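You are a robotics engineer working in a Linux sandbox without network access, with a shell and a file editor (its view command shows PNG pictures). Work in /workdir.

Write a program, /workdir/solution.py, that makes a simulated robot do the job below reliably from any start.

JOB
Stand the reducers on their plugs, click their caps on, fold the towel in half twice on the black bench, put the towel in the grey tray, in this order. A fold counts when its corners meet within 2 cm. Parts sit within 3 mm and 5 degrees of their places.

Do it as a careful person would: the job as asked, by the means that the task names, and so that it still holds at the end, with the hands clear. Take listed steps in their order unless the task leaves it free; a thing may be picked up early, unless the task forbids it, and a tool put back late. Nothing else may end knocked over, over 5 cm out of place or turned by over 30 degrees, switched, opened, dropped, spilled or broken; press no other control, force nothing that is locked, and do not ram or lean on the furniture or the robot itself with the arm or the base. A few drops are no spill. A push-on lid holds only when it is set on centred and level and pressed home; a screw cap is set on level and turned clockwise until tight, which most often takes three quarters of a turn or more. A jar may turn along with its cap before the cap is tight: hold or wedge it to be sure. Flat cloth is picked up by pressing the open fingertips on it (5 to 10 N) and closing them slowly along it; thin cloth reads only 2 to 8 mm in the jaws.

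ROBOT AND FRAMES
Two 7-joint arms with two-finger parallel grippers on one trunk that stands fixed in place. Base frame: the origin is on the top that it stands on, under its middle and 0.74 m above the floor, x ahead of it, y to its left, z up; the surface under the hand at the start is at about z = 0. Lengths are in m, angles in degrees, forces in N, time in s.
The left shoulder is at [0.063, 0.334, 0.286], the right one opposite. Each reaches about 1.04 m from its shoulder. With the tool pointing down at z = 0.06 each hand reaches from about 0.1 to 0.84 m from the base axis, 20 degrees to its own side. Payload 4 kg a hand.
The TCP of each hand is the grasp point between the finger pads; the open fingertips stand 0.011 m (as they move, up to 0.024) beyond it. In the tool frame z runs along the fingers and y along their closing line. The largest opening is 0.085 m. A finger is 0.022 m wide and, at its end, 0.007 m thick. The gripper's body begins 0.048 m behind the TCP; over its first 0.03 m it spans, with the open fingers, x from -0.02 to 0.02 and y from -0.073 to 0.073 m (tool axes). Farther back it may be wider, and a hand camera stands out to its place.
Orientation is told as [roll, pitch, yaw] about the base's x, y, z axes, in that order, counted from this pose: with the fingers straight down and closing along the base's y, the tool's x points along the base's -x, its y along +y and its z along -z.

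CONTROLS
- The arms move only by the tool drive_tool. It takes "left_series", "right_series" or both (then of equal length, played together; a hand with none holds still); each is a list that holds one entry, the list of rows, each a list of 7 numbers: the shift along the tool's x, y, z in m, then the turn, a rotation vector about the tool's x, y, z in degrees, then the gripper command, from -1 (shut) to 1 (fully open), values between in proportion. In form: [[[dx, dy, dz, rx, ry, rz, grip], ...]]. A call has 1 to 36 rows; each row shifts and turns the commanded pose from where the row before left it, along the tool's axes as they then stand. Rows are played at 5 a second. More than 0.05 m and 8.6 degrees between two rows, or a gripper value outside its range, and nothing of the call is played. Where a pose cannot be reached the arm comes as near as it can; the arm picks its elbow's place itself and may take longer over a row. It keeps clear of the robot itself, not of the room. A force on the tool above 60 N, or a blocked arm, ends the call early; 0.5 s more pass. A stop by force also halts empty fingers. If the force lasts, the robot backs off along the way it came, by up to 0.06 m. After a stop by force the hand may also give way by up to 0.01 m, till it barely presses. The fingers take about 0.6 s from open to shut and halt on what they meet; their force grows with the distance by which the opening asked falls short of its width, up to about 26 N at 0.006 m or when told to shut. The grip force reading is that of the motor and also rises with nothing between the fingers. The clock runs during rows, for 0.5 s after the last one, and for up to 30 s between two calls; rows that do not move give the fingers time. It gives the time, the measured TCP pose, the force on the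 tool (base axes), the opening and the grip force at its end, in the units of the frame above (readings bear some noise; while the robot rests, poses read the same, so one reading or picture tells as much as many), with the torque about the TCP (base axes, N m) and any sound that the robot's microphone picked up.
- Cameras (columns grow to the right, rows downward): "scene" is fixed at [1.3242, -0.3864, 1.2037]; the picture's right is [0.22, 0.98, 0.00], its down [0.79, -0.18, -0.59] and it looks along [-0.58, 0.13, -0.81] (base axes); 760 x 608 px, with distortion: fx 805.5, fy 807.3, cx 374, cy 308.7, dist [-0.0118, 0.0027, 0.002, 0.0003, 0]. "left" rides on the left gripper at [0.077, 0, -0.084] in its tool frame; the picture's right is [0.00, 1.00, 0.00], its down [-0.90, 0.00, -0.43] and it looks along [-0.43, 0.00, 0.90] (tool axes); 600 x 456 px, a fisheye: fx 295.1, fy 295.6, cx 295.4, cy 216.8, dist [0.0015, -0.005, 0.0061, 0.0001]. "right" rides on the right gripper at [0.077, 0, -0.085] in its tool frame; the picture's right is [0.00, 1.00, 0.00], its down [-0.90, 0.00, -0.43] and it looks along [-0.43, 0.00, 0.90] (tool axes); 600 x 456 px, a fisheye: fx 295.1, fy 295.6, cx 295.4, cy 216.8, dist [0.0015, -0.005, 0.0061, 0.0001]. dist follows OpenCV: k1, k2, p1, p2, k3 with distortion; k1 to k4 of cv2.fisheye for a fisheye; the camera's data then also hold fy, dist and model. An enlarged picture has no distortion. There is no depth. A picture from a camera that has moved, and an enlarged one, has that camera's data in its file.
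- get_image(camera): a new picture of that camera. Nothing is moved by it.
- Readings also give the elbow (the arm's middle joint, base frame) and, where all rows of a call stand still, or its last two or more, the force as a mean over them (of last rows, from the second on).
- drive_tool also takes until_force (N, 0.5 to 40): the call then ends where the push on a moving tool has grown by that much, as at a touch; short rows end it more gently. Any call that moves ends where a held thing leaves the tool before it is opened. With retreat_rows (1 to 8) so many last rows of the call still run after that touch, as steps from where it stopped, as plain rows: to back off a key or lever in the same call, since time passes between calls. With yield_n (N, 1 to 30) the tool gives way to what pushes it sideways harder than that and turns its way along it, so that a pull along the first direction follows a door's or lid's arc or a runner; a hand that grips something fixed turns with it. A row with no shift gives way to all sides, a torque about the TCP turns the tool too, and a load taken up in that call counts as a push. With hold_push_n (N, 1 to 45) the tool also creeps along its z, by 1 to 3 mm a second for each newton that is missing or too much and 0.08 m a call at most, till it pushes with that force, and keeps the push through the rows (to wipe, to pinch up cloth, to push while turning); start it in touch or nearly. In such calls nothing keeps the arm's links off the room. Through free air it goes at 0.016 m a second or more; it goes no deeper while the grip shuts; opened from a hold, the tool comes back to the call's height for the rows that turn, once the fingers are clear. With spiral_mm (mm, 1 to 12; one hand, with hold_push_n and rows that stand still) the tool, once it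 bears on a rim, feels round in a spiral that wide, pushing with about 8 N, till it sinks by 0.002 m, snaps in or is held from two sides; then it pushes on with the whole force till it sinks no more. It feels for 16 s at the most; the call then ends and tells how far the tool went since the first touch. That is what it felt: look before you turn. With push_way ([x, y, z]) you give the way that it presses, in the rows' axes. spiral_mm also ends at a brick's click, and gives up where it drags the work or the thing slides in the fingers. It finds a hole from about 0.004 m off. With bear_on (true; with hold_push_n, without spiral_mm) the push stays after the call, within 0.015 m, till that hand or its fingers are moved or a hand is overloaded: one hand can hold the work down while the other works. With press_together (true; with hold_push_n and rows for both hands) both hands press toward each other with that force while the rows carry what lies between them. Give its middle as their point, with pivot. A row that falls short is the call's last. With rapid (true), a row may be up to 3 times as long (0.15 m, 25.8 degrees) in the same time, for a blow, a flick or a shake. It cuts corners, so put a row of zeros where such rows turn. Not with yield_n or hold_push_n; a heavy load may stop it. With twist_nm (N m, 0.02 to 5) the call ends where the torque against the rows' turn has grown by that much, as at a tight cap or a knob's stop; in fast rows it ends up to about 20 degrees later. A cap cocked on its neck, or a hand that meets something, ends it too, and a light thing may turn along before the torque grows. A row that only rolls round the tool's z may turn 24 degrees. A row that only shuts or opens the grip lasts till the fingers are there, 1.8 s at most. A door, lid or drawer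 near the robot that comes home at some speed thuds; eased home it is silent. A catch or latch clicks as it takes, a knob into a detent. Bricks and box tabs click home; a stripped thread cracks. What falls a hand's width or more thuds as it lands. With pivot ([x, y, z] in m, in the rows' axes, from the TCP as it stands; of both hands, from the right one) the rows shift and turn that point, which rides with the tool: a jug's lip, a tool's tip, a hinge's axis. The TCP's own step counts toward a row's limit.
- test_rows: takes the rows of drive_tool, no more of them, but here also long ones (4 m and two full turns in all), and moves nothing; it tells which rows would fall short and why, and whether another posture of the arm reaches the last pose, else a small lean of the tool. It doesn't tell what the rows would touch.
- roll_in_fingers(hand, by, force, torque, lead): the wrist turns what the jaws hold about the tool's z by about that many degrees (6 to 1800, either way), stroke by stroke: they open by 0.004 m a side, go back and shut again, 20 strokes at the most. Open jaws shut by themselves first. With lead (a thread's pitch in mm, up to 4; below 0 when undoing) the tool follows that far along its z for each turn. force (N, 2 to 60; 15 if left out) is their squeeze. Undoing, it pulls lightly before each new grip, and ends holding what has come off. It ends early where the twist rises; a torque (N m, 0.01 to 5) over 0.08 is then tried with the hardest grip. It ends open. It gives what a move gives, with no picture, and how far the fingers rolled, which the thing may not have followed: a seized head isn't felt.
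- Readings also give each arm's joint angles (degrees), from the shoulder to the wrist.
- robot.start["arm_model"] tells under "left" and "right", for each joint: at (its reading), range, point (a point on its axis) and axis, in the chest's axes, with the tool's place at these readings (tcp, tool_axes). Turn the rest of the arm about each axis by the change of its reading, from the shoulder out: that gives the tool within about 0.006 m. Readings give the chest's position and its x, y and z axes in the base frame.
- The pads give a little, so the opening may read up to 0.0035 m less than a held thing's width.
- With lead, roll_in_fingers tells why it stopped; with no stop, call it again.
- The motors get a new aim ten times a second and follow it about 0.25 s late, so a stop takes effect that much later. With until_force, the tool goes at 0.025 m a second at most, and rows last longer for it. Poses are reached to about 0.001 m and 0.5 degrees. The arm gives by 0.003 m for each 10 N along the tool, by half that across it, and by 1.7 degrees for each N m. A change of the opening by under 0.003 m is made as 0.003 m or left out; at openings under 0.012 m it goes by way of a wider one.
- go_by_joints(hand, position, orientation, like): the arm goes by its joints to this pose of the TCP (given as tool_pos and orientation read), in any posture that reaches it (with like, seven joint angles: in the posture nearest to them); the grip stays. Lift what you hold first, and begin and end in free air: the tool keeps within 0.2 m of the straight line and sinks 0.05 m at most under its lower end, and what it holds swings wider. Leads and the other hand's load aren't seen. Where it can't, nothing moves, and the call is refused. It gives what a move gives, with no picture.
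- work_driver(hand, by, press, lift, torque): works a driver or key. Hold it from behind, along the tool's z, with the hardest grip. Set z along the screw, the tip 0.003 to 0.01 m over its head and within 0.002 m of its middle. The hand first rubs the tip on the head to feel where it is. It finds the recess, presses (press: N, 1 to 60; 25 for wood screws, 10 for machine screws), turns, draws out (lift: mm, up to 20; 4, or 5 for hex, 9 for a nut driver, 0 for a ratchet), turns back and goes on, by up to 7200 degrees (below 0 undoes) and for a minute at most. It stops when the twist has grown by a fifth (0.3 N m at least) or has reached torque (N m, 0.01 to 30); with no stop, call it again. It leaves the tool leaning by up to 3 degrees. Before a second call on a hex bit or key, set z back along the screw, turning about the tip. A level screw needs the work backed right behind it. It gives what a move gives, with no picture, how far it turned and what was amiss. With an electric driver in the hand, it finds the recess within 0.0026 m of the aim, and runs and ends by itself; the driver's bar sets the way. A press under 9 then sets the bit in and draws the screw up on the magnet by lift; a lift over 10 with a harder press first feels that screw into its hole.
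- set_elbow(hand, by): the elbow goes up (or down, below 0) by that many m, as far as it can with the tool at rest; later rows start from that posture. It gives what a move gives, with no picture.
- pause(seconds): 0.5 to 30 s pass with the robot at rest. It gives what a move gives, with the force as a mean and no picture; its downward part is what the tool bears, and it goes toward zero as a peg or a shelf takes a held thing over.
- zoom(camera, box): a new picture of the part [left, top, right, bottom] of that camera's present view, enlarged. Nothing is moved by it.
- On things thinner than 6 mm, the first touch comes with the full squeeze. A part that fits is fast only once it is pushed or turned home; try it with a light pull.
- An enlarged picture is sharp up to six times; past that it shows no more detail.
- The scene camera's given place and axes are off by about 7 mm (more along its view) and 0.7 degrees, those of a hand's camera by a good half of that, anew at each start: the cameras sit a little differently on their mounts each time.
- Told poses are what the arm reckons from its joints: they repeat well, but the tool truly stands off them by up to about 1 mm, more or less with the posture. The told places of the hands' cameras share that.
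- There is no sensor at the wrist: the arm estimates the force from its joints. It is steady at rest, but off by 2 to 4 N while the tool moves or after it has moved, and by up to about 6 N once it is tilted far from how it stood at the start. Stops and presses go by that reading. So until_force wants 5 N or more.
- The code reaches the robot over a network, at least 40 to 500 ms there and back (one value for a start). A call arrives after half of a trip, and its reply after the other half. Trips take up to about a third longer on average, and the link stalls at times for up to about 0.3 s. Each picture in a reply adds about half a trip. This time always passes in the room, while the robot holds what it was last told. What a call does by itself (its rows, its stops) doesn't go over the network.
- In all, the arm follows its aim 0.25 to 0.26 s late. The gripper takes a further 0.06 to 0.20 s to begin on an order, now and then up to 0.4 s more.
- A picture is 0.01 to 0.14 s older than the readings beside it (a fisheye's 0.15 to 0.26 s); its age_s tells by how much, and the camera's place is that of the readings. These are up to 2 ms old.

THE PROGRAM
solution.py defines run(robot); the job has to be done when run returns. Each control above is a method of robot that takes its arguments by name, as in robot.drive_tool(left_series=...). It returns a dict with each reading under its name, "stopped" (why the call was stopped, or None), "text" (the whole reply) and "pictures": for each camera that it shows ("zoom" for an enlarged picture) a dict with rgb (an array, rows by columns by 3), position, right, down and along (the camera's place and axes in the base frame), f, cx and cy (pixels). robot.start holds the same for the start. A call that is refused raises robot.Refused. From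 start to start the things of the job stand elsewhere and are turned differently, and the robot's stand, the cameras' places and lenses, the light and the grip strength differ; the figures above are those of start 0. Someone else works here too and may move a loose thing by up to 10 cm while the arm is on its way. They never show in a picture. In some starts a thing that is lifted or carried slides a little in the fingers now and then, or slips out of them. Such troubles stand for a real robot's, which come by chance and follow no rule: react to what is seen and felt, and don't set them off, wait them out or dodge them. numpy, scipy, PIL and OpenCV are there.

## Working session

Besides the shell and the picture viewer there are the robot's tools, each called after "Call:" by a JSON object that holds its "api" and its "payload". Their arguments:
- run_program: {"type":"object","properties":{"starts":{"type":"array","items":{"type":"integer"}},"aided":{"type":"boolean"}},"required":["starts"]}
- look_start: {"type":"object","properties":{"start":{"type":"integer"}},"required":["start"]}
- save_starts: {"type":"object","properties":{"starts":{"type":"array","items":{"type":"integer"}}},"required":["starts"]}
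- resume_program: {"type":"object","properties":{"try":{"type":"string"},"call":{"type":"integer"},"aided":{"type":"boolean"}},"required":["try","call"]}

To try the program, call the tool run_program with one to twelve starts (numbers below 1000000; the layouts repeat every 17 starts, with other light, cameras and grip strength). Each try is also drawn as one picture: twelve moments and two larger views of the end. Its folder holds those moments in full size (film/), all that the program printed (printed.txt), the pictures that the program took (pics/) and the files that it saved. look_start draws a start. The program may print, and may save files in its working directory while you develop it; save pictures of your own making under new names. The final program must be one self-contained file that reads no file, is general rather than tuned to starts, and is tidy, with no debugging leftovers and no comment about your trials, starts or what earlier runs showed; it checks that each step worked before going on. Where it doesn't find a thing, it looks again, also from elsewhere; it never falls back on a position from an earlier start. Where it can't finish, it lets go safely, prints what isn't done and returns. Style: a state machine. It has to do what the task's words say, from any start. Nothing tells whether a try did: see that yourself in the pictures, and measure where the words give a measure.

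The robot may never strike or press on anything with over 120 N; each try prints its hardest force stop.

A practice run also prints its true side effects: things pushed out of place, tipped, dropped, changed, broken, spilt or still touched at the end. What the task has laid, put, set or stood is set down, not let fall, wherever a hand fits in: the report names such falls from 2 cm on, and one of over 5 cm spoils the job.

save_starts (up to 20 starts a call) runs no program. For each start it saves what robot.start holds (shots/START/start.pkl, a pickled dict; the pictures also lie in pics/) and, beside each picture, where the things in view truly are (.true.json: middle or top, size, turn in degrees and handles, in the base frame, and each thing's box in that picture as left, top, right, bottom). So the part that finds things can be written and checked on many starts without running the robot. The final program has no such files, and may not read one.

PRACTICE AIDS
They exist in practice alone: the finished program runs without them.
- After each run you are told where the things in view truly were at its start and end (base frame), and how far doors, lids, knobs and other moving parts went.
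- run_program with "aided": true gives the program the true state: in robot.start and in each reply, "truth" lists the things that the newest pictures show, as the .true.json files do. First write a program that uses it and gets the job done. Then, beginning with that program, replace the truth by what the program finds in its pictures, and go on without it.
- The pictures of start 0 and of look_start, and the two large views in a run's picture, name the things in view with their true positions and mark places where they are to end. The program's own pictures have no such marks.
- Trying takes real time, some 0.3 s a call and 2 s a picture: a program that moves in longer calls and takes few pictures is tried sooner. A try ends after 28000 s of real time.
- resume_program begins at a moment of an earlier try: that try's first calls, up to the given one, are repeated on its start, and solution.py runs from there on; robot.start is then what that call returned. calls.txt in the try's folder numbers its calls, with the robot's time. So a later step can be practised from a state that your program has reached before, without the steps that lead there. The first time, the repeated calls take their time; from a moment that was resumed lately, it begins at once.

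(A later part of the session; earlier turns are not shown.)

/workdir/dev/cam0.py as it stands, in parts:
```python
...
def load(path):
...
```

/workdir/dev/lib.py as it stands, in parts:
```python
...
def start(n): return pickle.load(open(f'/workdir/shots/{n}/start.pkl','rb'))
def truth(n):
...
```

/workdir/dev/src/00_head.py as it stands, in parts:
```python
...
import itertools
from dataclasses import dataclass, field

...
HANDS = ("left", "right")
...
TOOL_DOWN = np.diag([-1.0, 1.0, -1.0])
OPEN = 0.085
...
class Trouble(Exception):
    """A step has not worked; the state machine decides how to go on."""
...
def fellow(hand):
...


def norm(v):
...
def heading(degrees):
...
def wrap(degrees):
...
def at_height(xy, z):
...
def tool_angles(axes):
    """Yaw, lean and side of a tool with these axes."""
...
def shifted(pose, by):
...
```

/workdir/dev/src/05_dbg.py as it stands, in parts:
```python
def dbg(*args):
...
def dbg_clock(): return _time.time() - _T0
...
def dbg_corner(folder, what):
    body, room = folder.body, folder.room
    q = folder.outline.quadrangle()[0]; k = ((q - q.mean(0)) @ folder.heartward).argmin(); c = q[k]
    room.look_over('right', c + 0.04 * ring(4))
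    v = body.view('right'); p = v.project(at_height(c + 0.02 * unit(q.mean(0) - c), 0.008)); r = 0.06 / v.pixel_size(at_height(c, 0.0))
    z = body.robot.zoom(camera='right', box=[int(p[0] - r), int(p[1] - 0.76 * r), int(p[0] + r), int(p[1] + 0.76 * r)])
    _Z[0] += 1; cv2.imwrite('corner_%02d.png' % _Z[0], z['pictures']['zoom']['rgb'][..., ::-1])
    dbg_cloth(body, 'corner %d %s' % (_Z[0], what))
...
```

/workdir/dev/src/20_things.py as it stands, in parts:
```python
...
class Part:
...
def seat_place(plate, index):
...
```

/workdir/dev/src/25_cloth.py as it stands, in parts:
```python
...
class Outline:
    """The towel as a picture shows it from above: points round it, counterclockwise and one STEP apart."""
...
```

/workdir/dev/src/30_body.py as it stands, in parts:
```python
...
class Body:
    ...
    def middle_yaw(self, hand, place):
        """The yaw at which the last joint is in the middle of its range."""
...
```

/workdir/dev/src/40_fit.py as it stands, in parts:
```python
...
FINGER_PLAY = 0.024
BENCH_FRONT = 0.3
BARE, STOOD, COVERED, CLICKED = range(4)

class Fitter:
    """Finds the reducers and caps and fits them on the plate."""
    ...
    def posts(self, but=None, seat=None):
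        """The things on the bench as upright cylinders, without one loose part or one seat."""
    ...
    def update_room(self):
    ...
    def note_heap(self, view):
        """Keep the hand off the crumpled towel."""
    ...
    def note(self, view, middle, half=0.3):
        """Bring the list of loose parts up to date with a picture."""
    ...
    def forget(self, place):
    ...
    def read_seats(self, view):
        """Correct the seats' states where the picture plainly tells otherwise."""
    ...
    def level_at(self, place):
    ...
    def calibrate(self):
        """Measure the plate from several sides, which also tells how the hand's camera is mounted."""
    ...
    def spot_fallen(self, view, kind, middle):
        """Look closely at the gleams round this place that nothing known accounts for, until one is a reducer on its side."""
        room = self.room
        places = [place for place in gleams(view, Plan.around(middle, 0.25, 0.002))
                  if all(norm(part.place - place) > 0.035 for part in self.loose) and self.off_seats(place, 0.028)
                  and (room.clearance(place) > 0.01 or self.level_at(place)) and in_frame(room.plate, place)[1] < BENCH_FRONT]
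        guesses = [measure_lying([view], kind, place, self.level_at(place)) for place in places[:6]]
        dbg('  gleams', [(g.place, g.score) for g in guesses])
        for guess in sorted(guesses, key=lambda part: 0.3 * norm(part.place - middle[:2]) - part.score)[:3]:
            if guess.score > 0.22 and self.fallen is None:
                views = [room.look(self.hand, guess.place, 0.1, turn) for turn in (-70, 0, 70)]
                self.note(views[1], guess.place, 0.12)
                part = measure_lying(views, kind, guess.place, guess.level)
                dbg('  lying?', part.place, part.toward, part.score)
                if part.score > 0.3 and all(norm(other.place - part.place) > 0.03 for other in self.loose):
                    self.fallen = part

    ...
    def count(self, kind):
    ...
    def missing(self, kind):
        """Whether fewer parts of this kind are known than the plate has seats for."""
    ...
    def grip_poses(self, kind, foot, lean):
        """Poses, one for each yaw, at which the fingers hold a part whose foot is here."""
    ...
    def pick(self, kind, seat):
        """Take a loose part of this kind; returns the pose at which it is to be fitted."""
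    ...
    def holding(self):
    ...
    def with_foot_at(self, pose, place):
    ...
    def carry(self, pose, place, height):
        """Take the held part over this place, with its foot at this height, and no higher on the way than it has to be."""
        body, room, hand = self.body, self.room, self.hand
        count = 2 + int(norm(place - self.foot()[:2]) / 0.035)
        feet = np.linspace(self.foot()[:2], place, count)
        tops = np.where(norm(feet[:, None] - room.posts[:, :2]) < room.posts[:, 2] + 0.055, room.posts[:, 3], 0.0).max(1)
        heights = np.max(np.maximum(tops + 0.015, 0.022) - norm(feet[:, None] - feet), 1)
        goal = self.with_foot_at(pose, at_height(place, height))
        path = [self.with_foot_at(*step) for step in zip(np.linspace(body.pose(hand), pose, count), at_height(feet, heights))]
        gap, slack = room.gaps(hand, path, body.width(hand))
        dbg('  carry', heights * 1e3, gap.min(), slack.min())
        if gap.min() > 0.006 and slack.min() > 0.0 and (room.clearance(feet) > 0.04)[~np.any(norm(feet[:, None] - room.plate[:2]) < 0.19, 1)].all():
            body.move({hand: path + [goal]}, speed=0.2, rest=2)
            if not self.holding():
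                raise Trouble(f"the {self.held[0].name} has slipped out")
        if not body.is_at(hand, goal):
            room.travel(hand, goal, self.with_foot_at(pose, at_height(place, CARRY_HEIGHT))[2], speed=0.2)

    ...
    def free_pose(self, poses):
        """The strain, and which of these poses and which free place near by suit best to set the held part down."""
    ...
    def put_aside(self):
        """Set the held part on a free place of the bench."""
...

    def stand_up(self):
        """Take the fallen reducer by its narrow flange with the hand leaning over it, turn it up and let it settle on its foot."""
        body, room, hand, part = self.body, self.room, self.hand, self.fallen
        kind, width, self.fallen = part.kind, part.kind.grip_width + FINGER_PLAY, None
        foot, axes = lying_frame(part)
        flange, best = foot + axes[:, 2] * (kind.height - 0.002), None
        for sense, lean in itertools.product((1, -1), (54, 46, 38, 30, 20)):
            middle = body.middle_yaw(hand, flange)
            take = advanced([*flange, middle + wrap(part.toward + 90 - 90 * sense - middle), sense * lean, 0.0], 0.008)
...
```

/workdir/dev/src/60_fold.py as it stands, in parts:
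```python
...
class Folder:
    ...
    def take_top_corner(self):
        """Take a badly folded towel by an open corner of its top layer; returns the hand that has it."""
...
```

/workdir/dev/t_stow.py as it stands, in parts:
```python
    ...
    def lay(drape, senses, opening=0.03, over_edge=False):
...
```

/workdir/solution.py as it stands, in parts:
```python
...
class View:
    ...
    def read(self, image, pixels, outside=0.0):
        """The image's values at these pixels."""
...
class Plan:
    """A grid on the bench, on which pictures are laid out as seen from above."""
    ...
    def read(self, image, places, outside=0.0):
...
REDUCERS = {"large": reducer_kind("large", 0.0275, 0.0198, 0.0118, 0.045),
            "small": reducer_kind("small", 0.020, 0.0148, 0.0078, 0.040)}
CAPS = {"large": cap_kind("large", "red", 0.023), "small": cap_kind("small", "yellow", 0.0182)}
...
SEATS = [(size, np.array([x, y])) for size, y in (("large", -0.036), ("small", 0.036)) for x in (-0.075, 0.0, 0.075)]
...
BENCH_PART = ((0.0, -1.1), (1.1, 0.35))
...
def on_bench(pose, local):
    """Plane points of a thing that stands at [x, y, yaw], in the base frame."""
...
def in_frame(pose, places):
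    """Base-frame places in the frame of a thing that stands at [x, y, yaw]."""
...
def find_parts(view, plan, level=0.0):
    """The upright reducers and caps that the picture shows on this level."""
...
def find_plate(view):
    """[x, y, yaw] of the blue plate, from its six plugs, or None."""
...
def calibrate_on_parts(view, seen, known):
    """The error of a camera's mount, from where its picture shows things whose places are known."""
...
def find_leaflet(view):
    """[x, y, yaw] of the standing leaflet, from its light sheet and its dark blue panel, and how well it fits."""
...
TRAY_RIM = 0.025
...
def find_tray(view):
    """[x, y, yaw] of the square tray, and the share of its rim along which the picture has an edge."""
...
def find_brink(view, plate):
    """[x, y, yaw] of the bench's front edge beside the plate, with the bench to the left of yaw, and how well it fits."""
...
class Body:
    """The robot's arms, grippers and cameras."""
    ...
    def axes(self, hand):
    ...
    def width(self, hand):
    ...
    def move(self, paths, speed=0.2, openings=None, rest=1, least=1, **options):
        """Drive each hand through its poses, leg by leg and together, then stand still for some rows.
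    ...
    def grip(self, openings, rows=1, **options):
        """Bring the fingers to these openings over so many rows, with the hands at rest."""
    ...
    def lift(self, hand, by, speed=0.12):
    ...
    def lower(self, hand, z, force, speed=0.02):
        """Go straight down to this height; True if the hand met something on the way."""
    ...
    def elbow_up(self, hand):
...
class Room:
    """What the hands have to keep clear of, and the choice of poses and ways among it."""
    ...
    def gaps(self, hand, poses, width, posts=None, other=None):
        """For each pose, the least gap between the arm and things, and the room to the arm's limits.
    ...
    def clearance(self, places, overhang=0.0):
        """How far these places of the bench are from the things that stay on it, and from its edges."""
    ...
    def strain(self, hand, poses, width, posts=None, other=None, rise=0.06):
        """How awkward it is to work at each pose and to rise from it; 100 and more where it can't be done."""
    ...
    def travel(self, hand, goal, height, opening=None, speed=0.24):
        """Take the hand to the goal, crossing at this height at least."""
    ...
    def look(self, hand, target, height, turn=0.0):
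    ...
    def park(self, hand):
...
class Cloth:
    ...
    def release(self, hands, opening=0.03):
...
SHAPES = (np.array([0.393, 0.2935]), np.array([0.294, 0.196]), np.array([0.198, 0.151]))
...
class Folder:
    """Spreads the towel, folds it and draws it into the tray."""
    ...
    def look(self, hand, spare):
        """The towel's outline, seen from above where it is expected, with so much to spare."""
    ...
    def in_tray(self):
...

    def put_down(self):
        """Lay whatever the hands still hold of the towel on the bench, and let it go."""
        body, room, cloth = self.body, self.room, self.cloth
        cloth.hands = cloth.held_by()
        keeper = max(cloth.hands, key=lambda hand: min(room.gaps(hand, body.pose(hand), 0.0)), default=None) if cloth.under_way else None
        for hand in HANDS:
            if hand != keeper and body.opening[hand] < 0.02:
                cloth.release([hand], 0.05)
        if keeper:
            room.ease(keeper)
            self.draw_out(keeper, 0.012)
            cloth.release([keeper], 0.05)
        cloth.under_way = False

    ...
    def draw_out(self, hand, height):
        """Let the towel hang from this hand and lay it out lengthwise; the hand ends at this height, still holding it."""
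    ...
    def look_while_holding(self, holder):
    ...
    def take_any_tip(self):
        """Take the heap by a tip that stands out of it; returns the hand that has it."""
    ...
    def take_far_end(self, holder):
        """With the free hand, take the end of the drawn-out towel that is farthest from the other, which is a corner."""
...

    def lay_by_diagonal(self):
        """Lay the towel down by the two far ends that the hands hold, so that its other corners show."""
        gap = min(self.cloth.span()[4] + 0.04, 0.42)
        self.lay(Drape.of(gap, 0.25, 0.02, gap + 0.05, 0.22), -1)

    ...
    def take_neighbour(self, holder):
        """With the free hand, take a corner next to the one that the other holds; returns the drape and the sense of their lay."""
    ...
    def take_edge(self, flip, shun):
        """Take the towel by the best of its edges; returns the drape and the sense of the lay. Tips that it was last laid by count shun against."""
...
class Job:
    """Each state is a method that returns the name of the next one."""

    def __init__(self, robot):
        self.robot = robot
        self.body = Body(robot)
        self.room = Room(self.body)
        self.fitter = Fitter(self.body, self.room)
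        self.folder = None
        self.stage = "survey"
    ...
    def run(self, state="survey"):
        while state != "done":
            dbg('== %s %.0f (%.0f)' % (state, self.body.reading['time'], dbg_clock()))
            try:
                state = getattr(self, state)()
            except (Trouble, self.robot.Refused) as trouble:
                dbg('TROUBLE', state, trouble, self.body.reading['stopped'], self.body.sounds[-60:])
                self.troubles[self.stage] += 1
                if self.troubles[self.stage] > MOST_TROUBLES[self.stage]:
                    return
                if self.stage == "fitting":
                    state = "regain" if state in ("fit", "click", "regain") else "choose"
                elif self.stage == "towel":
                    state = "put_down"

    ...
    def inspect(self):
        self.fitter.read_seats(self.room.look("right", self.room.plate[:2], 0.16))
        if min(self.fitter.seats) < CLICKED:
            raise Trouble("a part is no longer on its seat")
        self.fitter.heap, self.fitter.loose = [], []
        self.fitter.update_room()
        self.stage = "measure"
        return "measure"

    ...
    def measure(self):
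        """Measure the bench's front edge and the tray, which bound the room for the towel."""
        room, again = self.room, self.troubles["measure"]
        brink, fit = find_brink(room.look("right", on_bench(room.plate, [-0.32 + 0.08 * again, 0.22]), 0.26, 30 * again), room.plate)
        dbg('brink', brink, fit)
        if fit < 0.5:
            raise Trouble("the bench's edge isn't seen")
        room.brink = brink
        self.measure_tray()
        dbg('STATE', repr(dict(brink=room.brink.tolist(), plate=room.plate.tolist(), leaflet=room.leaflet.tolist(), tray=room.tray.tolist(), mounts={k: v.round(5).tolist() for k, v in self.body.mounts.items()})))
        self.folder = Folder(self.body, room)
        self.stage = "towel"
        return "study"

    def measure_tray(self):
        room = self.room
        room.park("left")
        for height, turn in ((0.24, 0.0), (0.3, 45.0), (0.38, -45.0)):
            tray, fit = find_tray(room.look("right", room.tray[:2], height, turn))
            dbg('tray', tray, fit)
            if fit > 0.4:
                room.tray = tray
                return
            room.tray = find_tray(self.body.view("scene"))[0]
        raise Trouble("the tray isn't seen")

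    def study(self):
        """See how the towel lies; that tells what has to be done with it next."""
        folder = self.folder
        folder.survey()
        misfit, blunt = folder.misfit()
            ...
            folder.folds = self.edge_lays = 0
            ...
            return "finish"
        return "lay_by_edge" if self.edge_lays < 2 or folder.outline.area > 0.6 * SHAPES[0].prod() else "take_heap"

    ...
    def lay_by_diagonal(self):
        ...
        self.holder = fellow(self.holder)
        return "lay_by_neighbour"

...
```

```bash
cd /workdir/dev/src; python3 - <<'E'
def sub(f,a,b,n=1):
    s=open(f).read(); assert s.count(a)==1,(f,a,s.count(a)); open(f,'w').write(s.replace(a,b))
sub('40_fit.py','BENCH_FRONT = 0.3\n','')
sub('40_fit.py','''(room.clearance(place) > 0.01 or self.level_at(place)) and in_frame(room.plate, place)[1] < BENCH_FRONT]''','''(room.clearance(place) > 0.01 or self.level_at(place))]''')
sub('40_fit.py','''        heights = np.max(np.maximum(tops + 0.015, 0.022) - norm(feet[:, None] - feet), 1)
''','''        tops = np.maximum(tops, np.where(room.clearance(feet) < 0.045, TRAY_RIM, 0.005))
        heights = np.max(tops + 0.016 - norm(feet[:, None] - feet), 1)
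''')
sub('40_fit.py',''' and (room.clearance(feet) > 0.04)[~np.any(norm(feet[:, None] - room.plate[:2]) < 0.19, 1)].all():''',':')
sub('40_fit.py','''room.gaps(hand, path, body.width(hand))''','''room.gaps(hand, np.array(path), body.width(hand))''')
E
cat > 80_job.py <<'E'


# ---------------------------------------------------------------- the state machine

MOST_TROUBLES = {"survey": 5, "fitting": 14, "towel": 20}
MOST_LAYS = 30
TOLERANCES = (0.007, 0.011, 0.013)
MISHAPS = (Trouble, ValueError, IndexError, TypeError, cv2.error)


class Job:
    """Each state is a method that returns the name of the next one."""

    def __init__(self, robot):
        self.robot = robot
        self.body = Body(robot)
        self.room = Room(self.body)
        self.fitter = Fitter(self.body, self.room)
        self.folder = None
        self.first_views = {camera: self.body.view(camera, robot.start["pictures"][camera]) for camera in ("scene", "left")}
        self.stage = "survey"
        self.troubles = dict.fromkeys(MOST_TROUBLES, 0)
        self.seat = self.kind = self.fit_pose = self.holder = None
        self.lays = self.edge_lays = 0
        self.smoothed = False

    def run(self, state="locate"):
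        while state != "done":
            dbg('== %s %.0f (%.0f)' % (state, self.body.reading['time'], dbg_clock()))
            state = 'done' if dbg_enough(self, state) else state
            try:
                state = getattr(self, state)()
            except (*MISHAPS, self.robot.Refused) as trouble:
                dbg_trouble(self, state, trouble)
                state = self.after_trouble(state, trouble)

    def after_trouble(self, state, trouble):
        """The state in which to go on when this one has not worked."""
        print(f"{state}: {trouble}")
        self.troubles[self.stage] += 1
        if self.troubles[self.stage] > MOST_TROUBLES[self.stage]:
            return "give_up"
        if self.stage == "fitting":
            return "choose" if state in ("fetch", "inspect") else "regain"
        return "look_again" if self.stage == "survey" else "put_down"

    # ------------------------------------------------------------ finding things

    def locate(self):
        """Find the plate and the leaflet roughly, so that the arms can move."""
        scene = self.first_views["scene"]
        self.room.plate, self.room.leaflet = find_plate(scene), find_leaflet(scene)[0]
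        if self.room.plate is None or self.room.leaflet is None:
            raise Trouble("the plate or the leaflet isn't seen")
        return "survey"

    def look_again(self):
        """Take the arms out of the scene camera's view; failing that, look for the plate with a hand."""
        body, room = self.body, self.room
        for hand in HANDS:
            room.park(hand)
        self.first_views["scene"] = body.view("scene")
        if self.troubles["survey"] % 2:
            return "locate"
        for turn in (-10.0, -45.0, 25.0):
            view = room.look("right", body.shoulder["right"][:2] + 0.5 * heading(turn), 0.36)
            room.plate, room.leaflet = find_plate(view), find_leaflet(view)[0]
            if room.plate is not None and room.leaflet is not None:
                return "survey"
        return "locate"

    def survey(self):
        """Measure the plate, the cameras' mounts and the bench's edge, and note the loose parts and the tray."""
        body, room, fitter, again = self.body, self.room, self.fitter, self.troubles["survey"]
        for hand in HANDS:
            body.elbow_up(hand)
        room.park("left")
        views = fitter.calibrate()
        leaflet, match = find_leaflet(views[0])
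        if match > 3:
            room.leaflet = leaflet
        view = room.look("right", on_bench(room.plate, [-0.32 + 0.04 * again, 0.22]), 0.26, 15 * again)
        brink, match = find_brink(view, room.plate)
        dbg('brink', brink, match)
        if match < 0.5:
            raise Trouble("the bench's edge isn't seen")
        room.brink = brink
        fitter.note(view, view.place, 0.3)
        fitter.note(views[0], room.plate, 0.45)
        patch = on_bench(room.plate, [-0.32, 0.1])
        view = room.look("right", patch, 0.28)
        fitter.note_heap(view)
        fitter.note(view, patch, 0.45)
        for camera, view in self.first_views.items():
            mount = calibrate_on_parts(view, find_parts(view, Plan(*BENCH_PART, 0.0015)), fitter.loose)
            dbg(camera, mount * 1e3 if mount is not None else None)
            if mount is not None:
                body.mounts[camera] = mount
        scene = self.first_views["scene"].mount(body.mounts["scene"])
        fitter.note(scene, room.plate, 0.6)
        room.tray = find_tray(scene)[0]
        dbg(len(fitter.loose), [(p.kind.name, p.place) for p in fitter.loose])
        self.stage = "fitting"
        return "choose"

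    # ------------------------------------------------------------ reducers and caps

    def choose(self):
        """All reducers come first; then each cap is set on and clicked."""
        seats = self.fitter.seats
        if self.fitter.fallen:
            return "stand_up"
        self.seat = next((seat for state in (BARE, COVERED, STOOD) for seat in range(len(SEATS)) if seats[seat] == state), None)
        if self.seat is None:
            return "inspect"
        self.kind = (CAPS if seats[self.seat] else REDUCERS)[SEATS[self.seat][0]]
        return "click" if seats[self.seat] == COVERED else "fetch" if self.fitter.count(self.kind) else "search"

    def search(self):
        self.fitter.search(self.kind)
        return "choose"

    def fetch(self):
        self.fit_pose = self.fitter.pick(self.kind, self.seat)
        return "fit"

    def fit(self):
        self.fitter.fit(self.seat, self.fit_pose)
        return "choose"

    def click(self):
        self.fitter.click(self.seat)
        return "choose"

    def stand_up(self):
        self.fitter.stand_up()
        return "regain"

    def regain(self):
        """Free the hand, and see what has become of the part that it last worked on."""
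        fitter, room = self.fitter, self.room
        if fitter.holding():
            fitter.put_aside()
        fitter.held = None
        place = self.body.place("right")[:2]
        view = room.look("right", place, 0.2)
        fitter.note(view, place)
        fitter.read_seats(room.look("right", room.plate[:2], 0.16))
        for kind in REDUCERS.values():
            if fitter.missing(kind):
                fitter.spot_fallen(view, kind, place)
        return "choose"

    def inspect(self):
        self.fitter.read_seats(self.room.look("right", self.room.plate[:2], 0.16))
        if min(self.fitter.seats) < CLICKED:
            raise Trouble("a part is no longer on its seat")
        self.fitter.heap, self.fitter.loose = [], []
        self.fitter.update_room()
        self.measure_tray()
        dbg('STATE', repr(dict(brink=self.room.brink.tolist(), plate=self.room.plate.tolist(), leaflet=self.room.leaflet.tolist(), tray=self.room.tray.tolist(), mounts={k: v.round(5).tolist() for k, v in self.body.mounts.items()})))
        self.folder = Folder(self.body, self.room)
        self.stage = "towel"
        return "study"

    # ------------------------------------------------------------ the towel

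    def measure_tray(self):
        room = self.room
        room.park("left")
        for height, turn in ((0.24, 0.0), (0.3, 45.0), (0.38, -45.0)):
            tray, match = find_tray(room.look("right", room.tray[:2], height, turn))
            dbg('tray', tray, match)
            if match > 0.4:
                room.tray = tray
                return
            room.tray = find_tray(self.body.view("scene"))[0]
        raise Trouble("the tray isn't seen")

    def study(self):
        """See how the towel lies; that tells what has to be done with it next."""
        folder = self.folder
        folder.survey()
        misfit, blunt = folder.misfit()
        if folder.folds == 2:
            dbg_corner(folder, 'two')
        if folder.folds:
            if misfit > TOLERANCES[folder.folds]:
                return "unfold"
            return "smooth" if not self.smoothed else "fold" if folder.folds == 1 else "finish" if folder.in_tray() else "stow"
        patience = 0.001 * max(self.edge_lays - 1, 0)
        if misfit < TOLERANCES[0] + patience and self.smoothed and blunt.max() < 0.011 + patience:
            return "fold"
        if misfit < 2 * TOLERANCES[0] + patience and blunt.max() < 0.04 and not self.smoothed:
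            return "smooth"
        self.lays += 1
        if self.lays > MOST_LAYS:
            return "give_up"
        return "lay_by_edge" if self.edge_lays < 2 or folder.outline.area > 0.6 * SHAPES[0].prod() else "take_heap"

    def lay_by_edge(self):
        turn = self.edge_lays % 4
        plan = self.folder.take_edge(flip=turn == 2, shun=(1.0, 1.0, 0.0, 5.0)[turn])
        return self.spread(*plan) if plan else "take_heap"

    def take_heap(self):
        self.holder = self.folder.take_any_tip()
        return "lay_by_diagonal"

    def unfold(self):
        """The corners of a fold don't meet, so the towel has to be spread anew."""
        self.lays += 1
        self.folder.folds = 0
        self.holder = self.folder.take_top_corner()
        return "lay_by_diagonal"

    def lay_by_diagonal(self):
        folder = self.folder
        self.edge_lays, self.smoothed = 0, False
        folder.draw_out(self.holder, 0.09)
        folder.take_far_end(self.holder)
        folder.lay_by_diagonal()
        folder.cloth.release([self.holder])
        self.holder = fellow(self.holder)
        return "lay_by_neighbour"

    def lay_by_neighbour(self):
        folder = self.folder
        folder.look_while_holding(self.holder)
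        if folder.outline.area > 0.8 * SHAPES[0].prod():
            return "put_down"
        plan = folder.take_neighbour(self.holder)
        self.lays += not plan
        return self.spread(*plan) if plan else "lay_by_diagonal" if self.lays <= MOST_LAYS else "put_down"

    def spread(self, drape, sense):
        self.smoothed = False
        self.folder.lay(drape, sense)
        self.folder.cloth.release(HANDS)
        self.edge_lays += 1
        return "study"

    def smooth(self):
        self.folder.smooth()
        self.smoothed = True
        return "study"

    def fold(self):
        self.folder.fold()
        self.smoothed = False
        return "study"

    def stow(self):
        self.measure_tray()
        self.folder.stow()
        self.smoothed = False
        return "study"

    def put_down(self):
        self.folder.put_down()
        return "study"

    # ------------------------------------------------------------ ending

    def finish(self):
        for hand in HANDS:
            self.room.park(hand)
        print("Done: reducers stood, caps clicked on, towel folded twice and in the tray.")
        return "done"

    def give_up(self):
        """Set down what is held, take the hands away and tell what isn't done."""
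        fitter, folder = self.fitter, self.folder
        steps = [folder.put_down] if folder else [fitter.put_aside] if fitter.holding() else []
        for step in steps + [partial(self.room.park, hand) for hand in HANDS]:
            try:
                step()
            except (*MISHAPS, self.robot.Refused) as trouble:
                print(f"give_up: {trouble}")
        left = {"reducers to stand": fitter.seats.count(BARE), "caps to click on": len(SEATS) - fitter.seats.count(CLICKED),
                "folds to make": 2 - (folder.folds if folder else 0), "towel to put in the tray": 1}
        print("Not done: " + ", ".join(f"{count} {what}" for what, count in left.items() if count) + ".")
        return "done"


def run(robot):
    Job(robot).run()
E
sed -i 's/^from dataclasses import dataclass, field$/from dataclasses import dataclass\nfrom functools import partial/' 00_head.py; grep -n "field\b\|minimize" *.py | head
cat >> 05_dbg.py <<'E'
def dbg_trouble(job, state, trouble):
    import traceback
    dbg('TROUBLE', state, repr(trouble), job.body.reading['stopped'], job.body.sounds.strip()[-40:], '' if isinstance(trouble, Trouble) else traceback.format_exc()[-700:])
def dbg_enough(job, state):
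    return state == 'study' and job.body.reading['time'] > 1500 and not job.folder.folds
E
sed -i "s/            state = 'done' if dbg_enough(self, state) else state/            state = 'give_up' if dbg_enough(self, state) else state/" 80_job.py
cat > ../x24.py <<'E'
def tip_over(job, kind, turn):
    f, body, room = job.fitter, job.body, job.room
    part = min((p for p in f.loose if p.kind == kind), key=lambda p: norm(p.place - body.shoulder['right'][:2] - [0.42, 0]))
    takes = f.grip_poses(kind, at_height(part.place, 0.0), -30)
    take = takes[room.strain('right', takes, kind.grip_width + FINGER_PLAY, f.posts(but=part)).argmin()]
    room.travel('right', shifted(take, [0, 0, 0.06]), 0.12, kind.grip_width + FINGER_PLAY)
    body.lower('right', take[2], 12.0); body.grip({'right': kind.grip_width - 0.012}, rows=3, rest=2)
    f.forget(part.place); f.held = kind, (at_height(part.place, 0.0) - body.place('right')) @ body.axes('right')
    stands = take + np.outer(turn + np.array([0, -30, 30, -60, 60]), [0, 0, 0, 1, 0, 0]); stands[:, 4] = 48
    cost, k, place = f.free_pose(stands)
    room.travel('right', f.with_foot_at(stands[k], at_height(place, 0.035)), 0.13, speed=0.12)
    body.grip({'right': 0.085}, rest=3); f.held = None; body.lift('right', 0.08)
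    job.robot.pause(seconds=2)
    dbg('TIPPED', [(t['name'], t) for t in job.robot.get_image(camera='scene')['truth'] if 'reducer' in t['name'] and norm(np.array(t['centre'][:2]) - place) < 0.06])
def run(robot):
    job = Job(robot); job.locate(); job.survey(); todo = [('large', 0), ('small', 0), ('large', 70), ('small', -70)]
    choose = job.choose
    def patched():
        if job.fitter.fallen: return 'stand_up'
        dbg('COUNT', [job.fitter.count(k) for k in REDUCERS.values()])
        if todo and not any(job.fitter.missing(k) for k in REDUCERS.values()):
            size, turn = todo.pop(0); tip_over(job, REDUCERS[size], turn); return 'regain'
        return choose() if min(job.fitter.seats) == BARE and job.body.reading['time'] < 480 else 'done'
    job.choose = patched
    job.run('choose')
E
cd /workdir; cat dev/build.sh; ./dev/build.sh dev/x24.py; python3 -m pyflakes solution.py 2>/dev/null | head; python3 -c "import ast;ast.parse(open('solution.py').read())"; python3 -c "
import json;print([t for t in json.load(open('shots/0/pics/000_scene.true.json'))['things']][0])"; sed -n 1,40p dev/t_stow.py | grep -n -A14 "class Fake"; grep -n -A16 "class Fake" dev/t_map.py
```

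```text
00_head.py:14:from scipy.optimize import least_squares, minimize
#!/bin/bash
cd /workdir; cat dev/src/[0-8]*.py "$@" > solution.py; python3 -c "import ast;ast.parse(open('solution.py').read())"
{'name': 'large reducer', 'centre': [0.805, -0.401, 0.023], 'size': [0.055, 0.055, 0.045], 'yaw': -83.0, 'tilt': 0, 'foot_top_z': [0.0, 0.045], 'box': [269, 471, 304, 511]}
3:class FakeRobot:
4-    def __init__(s, st): s.start = st
5-def state(n):
6-    t = open(glob.glob(f'/workdir/runs/043_start{n}/dbg.txt')[0]).read()
7-    return ast.literal_eval(t[t.rindex('STATE') + 6:].splitlines()[0])
8-def setup(n):
9-    body = Body(FakeRobot(start(n))); room = Room(body); S = state(n)
10-    for k in ('brink', 'plate', 'leaflet', 'tray'): setattr(room, k, np.array(S[k]))
11-    f = Fitter(body, room); f.seats = [CLICKED] * 6; f.update_room()
12-    return body, room
13-def canvas(body, room, step=0.0025):
14-    loc = grid(np.arange(-0.12, 0.7, step), np.arange(0.62, -0.55, -step))[..., ::-1]
15-    P = on_bench(room.brink, loc)
16-    im = np.zeros(P.shape[:2] + (3,)) + 40
17-    im[room.clearance(P) > 0] = 110
18-    for h, ch in (('left', 0), ('right', 2)):
19-        d = norm(P - body.shoulder[h][:2])
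```

```bash
cd /workdir; sed -i 's/import least_squares, minimize/import least_squares/' dev/src/00_head.py; cat > dev/fake.py <<'E'
exec(open('/workdir/dev/lib.py').read())
import copy
def dbg(*a):
    with np.printoptions(precision=3,suppress=True): print(*a)
def dbg_cloth(*a): pass
def dbg_outline(*a): pass
def dbg_corner(*a): pass
class Kin:
    class Refused(Exception): pass
    def __init__(s,st):
        s.start=st; s.r={k:copy.copy(v) for k,v in st.items()}; s.r['stopped']=None; s.r['text']=''; s.floor=0.0; s.body=None
    def drive_tool(s,left_series=None,right_series=None,**k):
        r=s.r=dict(s.r)
        for h,ser in (('left',left_series),('right',right_series)):
            if not ser: continue
            assert 1<=len(ser[0])<=36
            A=Rotation.from_euler('xyz',r[h+'_orientation'],degrees=True).as_matrix()@TOOL_DOWN; p=np.array(r[h+'_tool_pos'],float); j=list(r[h+'_joint angles'])
            y0=tool_angles(A)[0]; m0=s.body.middle_yaw(h,p)
            for row in ser[0]:
                assert norm(np.array(row[:3]))<=0.05 and norm(np.array(row[3:6]))<=8.6,row
                p=p+A@row[:3]; A=A@Rotation.from_rotvec(row[3:6],degrees=True).as_matrix()
                y=tool_angles(A)[0]; m=s.body.middle_yaw(h,p); j[6]-=s.body.wrist_sense[h]*(wrap(y-y0)-wrap(m-m0)); y0,m0=y,m
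            r[h+'_tool_pos']=list(p); r[h+'_orientation']=list(Rotation.from_matrix(A@TOOL_DOWN).as_euler('xyz',degrees=True)); r[h+'_joint angles']=j
            r[h+'_width']=max((row[6]+1)/2*OPEN,s.floor); r[h+'_force']=[0,0,k.get('hold_push_n',0)]
        r['time']+=0.5+0.2*len((left_series or right_series)[0]); return r
    def test_rows(s,**k):
        assert all(len(v[0])<=36 for v in k.values()); return {'text':'every row is in reach'}
    def set_elbow(s,**k): return s.r
    def get_image(s,camera): return s.start
def fake_job(n,run='082'):
    rob=Kin(start(n%17)); job=Job(rob); rob.body=job.body
    S=eval([l for l in open(f'/workdir/runs/{run}_start{n}/dbg.txt') if l.startswith('STATE')][0][6:])
    for k in ('brink','plate','leaflet','tray'): setattr(job.room,k,np.array(S[k]))
    return job,rob
def fake_outline(corners):
    pts=np.concatenate([np.linspace(a,b,int(norm(b-a)/0.002),endpoint=False) for a,b in zip(corners,np.roll(corners,-1,0))])
    return Outline(None,pts,np.zeros(len(pts),bool))
E
cat > dev/t_up.py <<'E'
exec(open('/workdir/dev/fake.py').read())
for n in (102,104):
    job,rob=fake_job(n); f=job.fitter; job.room.park('left')
    K={k.name:k for k in REDUCERS.values()}; K.update({'red dust cap':CAPS['large'],'yellow dust cap':CAPS['small']})
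    parts=[Part(K[t['name']],np.array(t['centre'][:2])) for t in truth(n%17) if t['name'] in K]
    for k,toward in enumerate(range(0,360,60)):
        p=parts[k]; f.loose=[q for q in parts if q is not p]; f.update_room()
        f.fallen=Part(p.kind,p.place,1,0.0,toward); rob.floor=p.kind.grip_width; t=time.time()
        try: f.stand_up()
        except Trouble as e: print(e)
        print('   ',p.kind.name,toward,'%.1fs'%(time.time()-t))
    f.loose=parts[1:]; f.update_room(); p=parts[0]; rob.floor=p.kind.grip_width
    s,take,fit=f.choose(p,0,[]); job.room.travel('right',take,0.1); f.held=p.kind,(at_height(p.place,0.0)-job.body.place('right'))@job.body.axes('right')
    f.carry(fit,seat_place(job.room.plate,0),0.042); f.put_aside()
E
python3 dev/t_up.py 2>&1 | grep -v -E "parked|gripped|down" | cut -c1-200
```

```text
  stand up 394.47845137856456 [  0.83   -0.401   0.033 180.    -20.      0.   ] [  0.83   -0.401   0.033 150.     68.389   0.   ] [ 0.832 -0.407]
there is no way to take the fallen large reducer
    large reducer 0 1.3s
  stand up 153.71679367587535 [  0.731  -0.206   0.033 240.    -20.      0.   ] [  0.731  -0.206   0.033 210.     68.389   0.   ] [ 0.638 -0.212]
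there is no way to take the fallen large reducer
    large reducer 60 1.2s
  stand up 4.810266408020673 [  0.372  -0.227   0.03  120.     46.      0.   ] [  0.372  -0.227   0.03  120.    -42.389   0.   ] [ 0.373 -0.228]
    large reducer 120 1.8s
  stand up 13.373471985652493 [  0.655  -0.306   0.028 180.     46.      0.   ] [  0.655  -0.306   0.028 180.    -40.      0.   ] [ 0.461 -0.211]
    small reducer 180 0.6s
  stand up 12.819026473974166 [  0.798  -0.309   0.029  60.    -38.      0.   ] [  0.798  -0.309   0.029 150.     48.      0.   ] [ 0.779 -0.318]
    small reducer 240 1.5s
  stand up 5.3494610274849705 [  0.534   0.004   0.028 300.     46.      0.   ] [  0.534   0.004   0.028 270.    -40.      0.   ] [ 0.498 -0.034]
    small reducer 300 1.4s
  carry [21. 41. 41. 41. 41. 41. 41. 41. 41.] 0.016744934039090505 0.03721477436150966
Traceback (most recent call last):
  File "/workdir/dev/t_up.py", line 14, in <module>
    f.carry(fit,seat_place(job.room.plate,0),0.042); f.put_aside()
    ~~~~~~~^^^^^^^^^^^^^^^^^^^^^^^^^^^^^^^^^^^^^^^^
  File "/workdir/dev/src/40_fit.py", line 271, in carry
    raise Trouble(f"the {self.held[0].name} has slipped out")
Trouble: the large reducer has slipped out
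```

```bash
cd /workdir; ls dev dev/src; wc -l dev/src/*; cat dev/build.sh; ls runs | tail -15
```

```text
dev:
base.py
build.sh
bx.sh
cam0.py
crop.py
e1.py
e10.py
e11.py
e12.py
e13.py
e14.py
e15.py
e16.py
e17.py
e18.py
e19.py
e2.py
e20.py
e21.py
e22.py
e23.py
e24.py
e25.py
e26.py
e3.py
e4.py
e5.py
e6.py
e7.py
e8.py
e9.py
exp_fit.py
fake.py
geo_fit.py
h0.py
h1.py
hx.py
last.sh
lib.py
mk.py
res.sh
show.py
src
src_bak1
src_bak2
st_082_start102.py
st_082_start108.py
st_082_start112.py
st_082_start113.py
summ.py
t_draw.py
t_find.py
t_gap.py
t_green.py
t_knot.py
t_lay.py
t_ly.py
t_ly2.py
t_map.py
t_miss.py
t_out.py
t_pk.py
t_stow.py
t_tray.py
t_up.py
t_z.py
tc.py
tile.py
x.pkl
x1.py
x10.py
x11.py
x12.py
x13.py
x14.py
x15.py
x16.py
x17.py
x18.py
x19.py
x2.py
x20.py
x21.py
x22.py
x23.py
x24.py
x3.py
x4.py
x5.py
x6.py
x7.py
x7lib.py
x8.py
x9.py
xl.py

dev/src:
00_head.py
05_dbg.py
10_view.py
20_things.py
21_lying.py
22_bench.py
25_cloth.py
30_body.py
40_fit.py
50_towel.py
60_fold.py
80_job.py
   118 dev/src/00_head.py
    53 dev/src/05_dbg.py
   218 dev/src/10_view.py
   267 dev/src/20_things.py
    54 dev/src/21_lying.py
    54 dev/src/22_bench.py
    93 dev/src/25_cloth.py
   367 dev/src/30_body.py
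   400 dev/src/40_fit.py
   370 dev/src/50_towel.py
   364 dev/src/60_fold.py
   287 dev/src/80_job.py
  2645 total
#!/bin/bash
cd /workdir; cat dev/src/[0-8]*.py "$@" > solution.py; python3 -c "import ast;ast.parse(open('solution.py').read())"
082_start109
082_start110
082_start111
082_start112
082_start113
083_start113
084_start113
085_start113
086_start113
087_start102
088_start113
089_start113
090_start113
091_start113
092_start113
```

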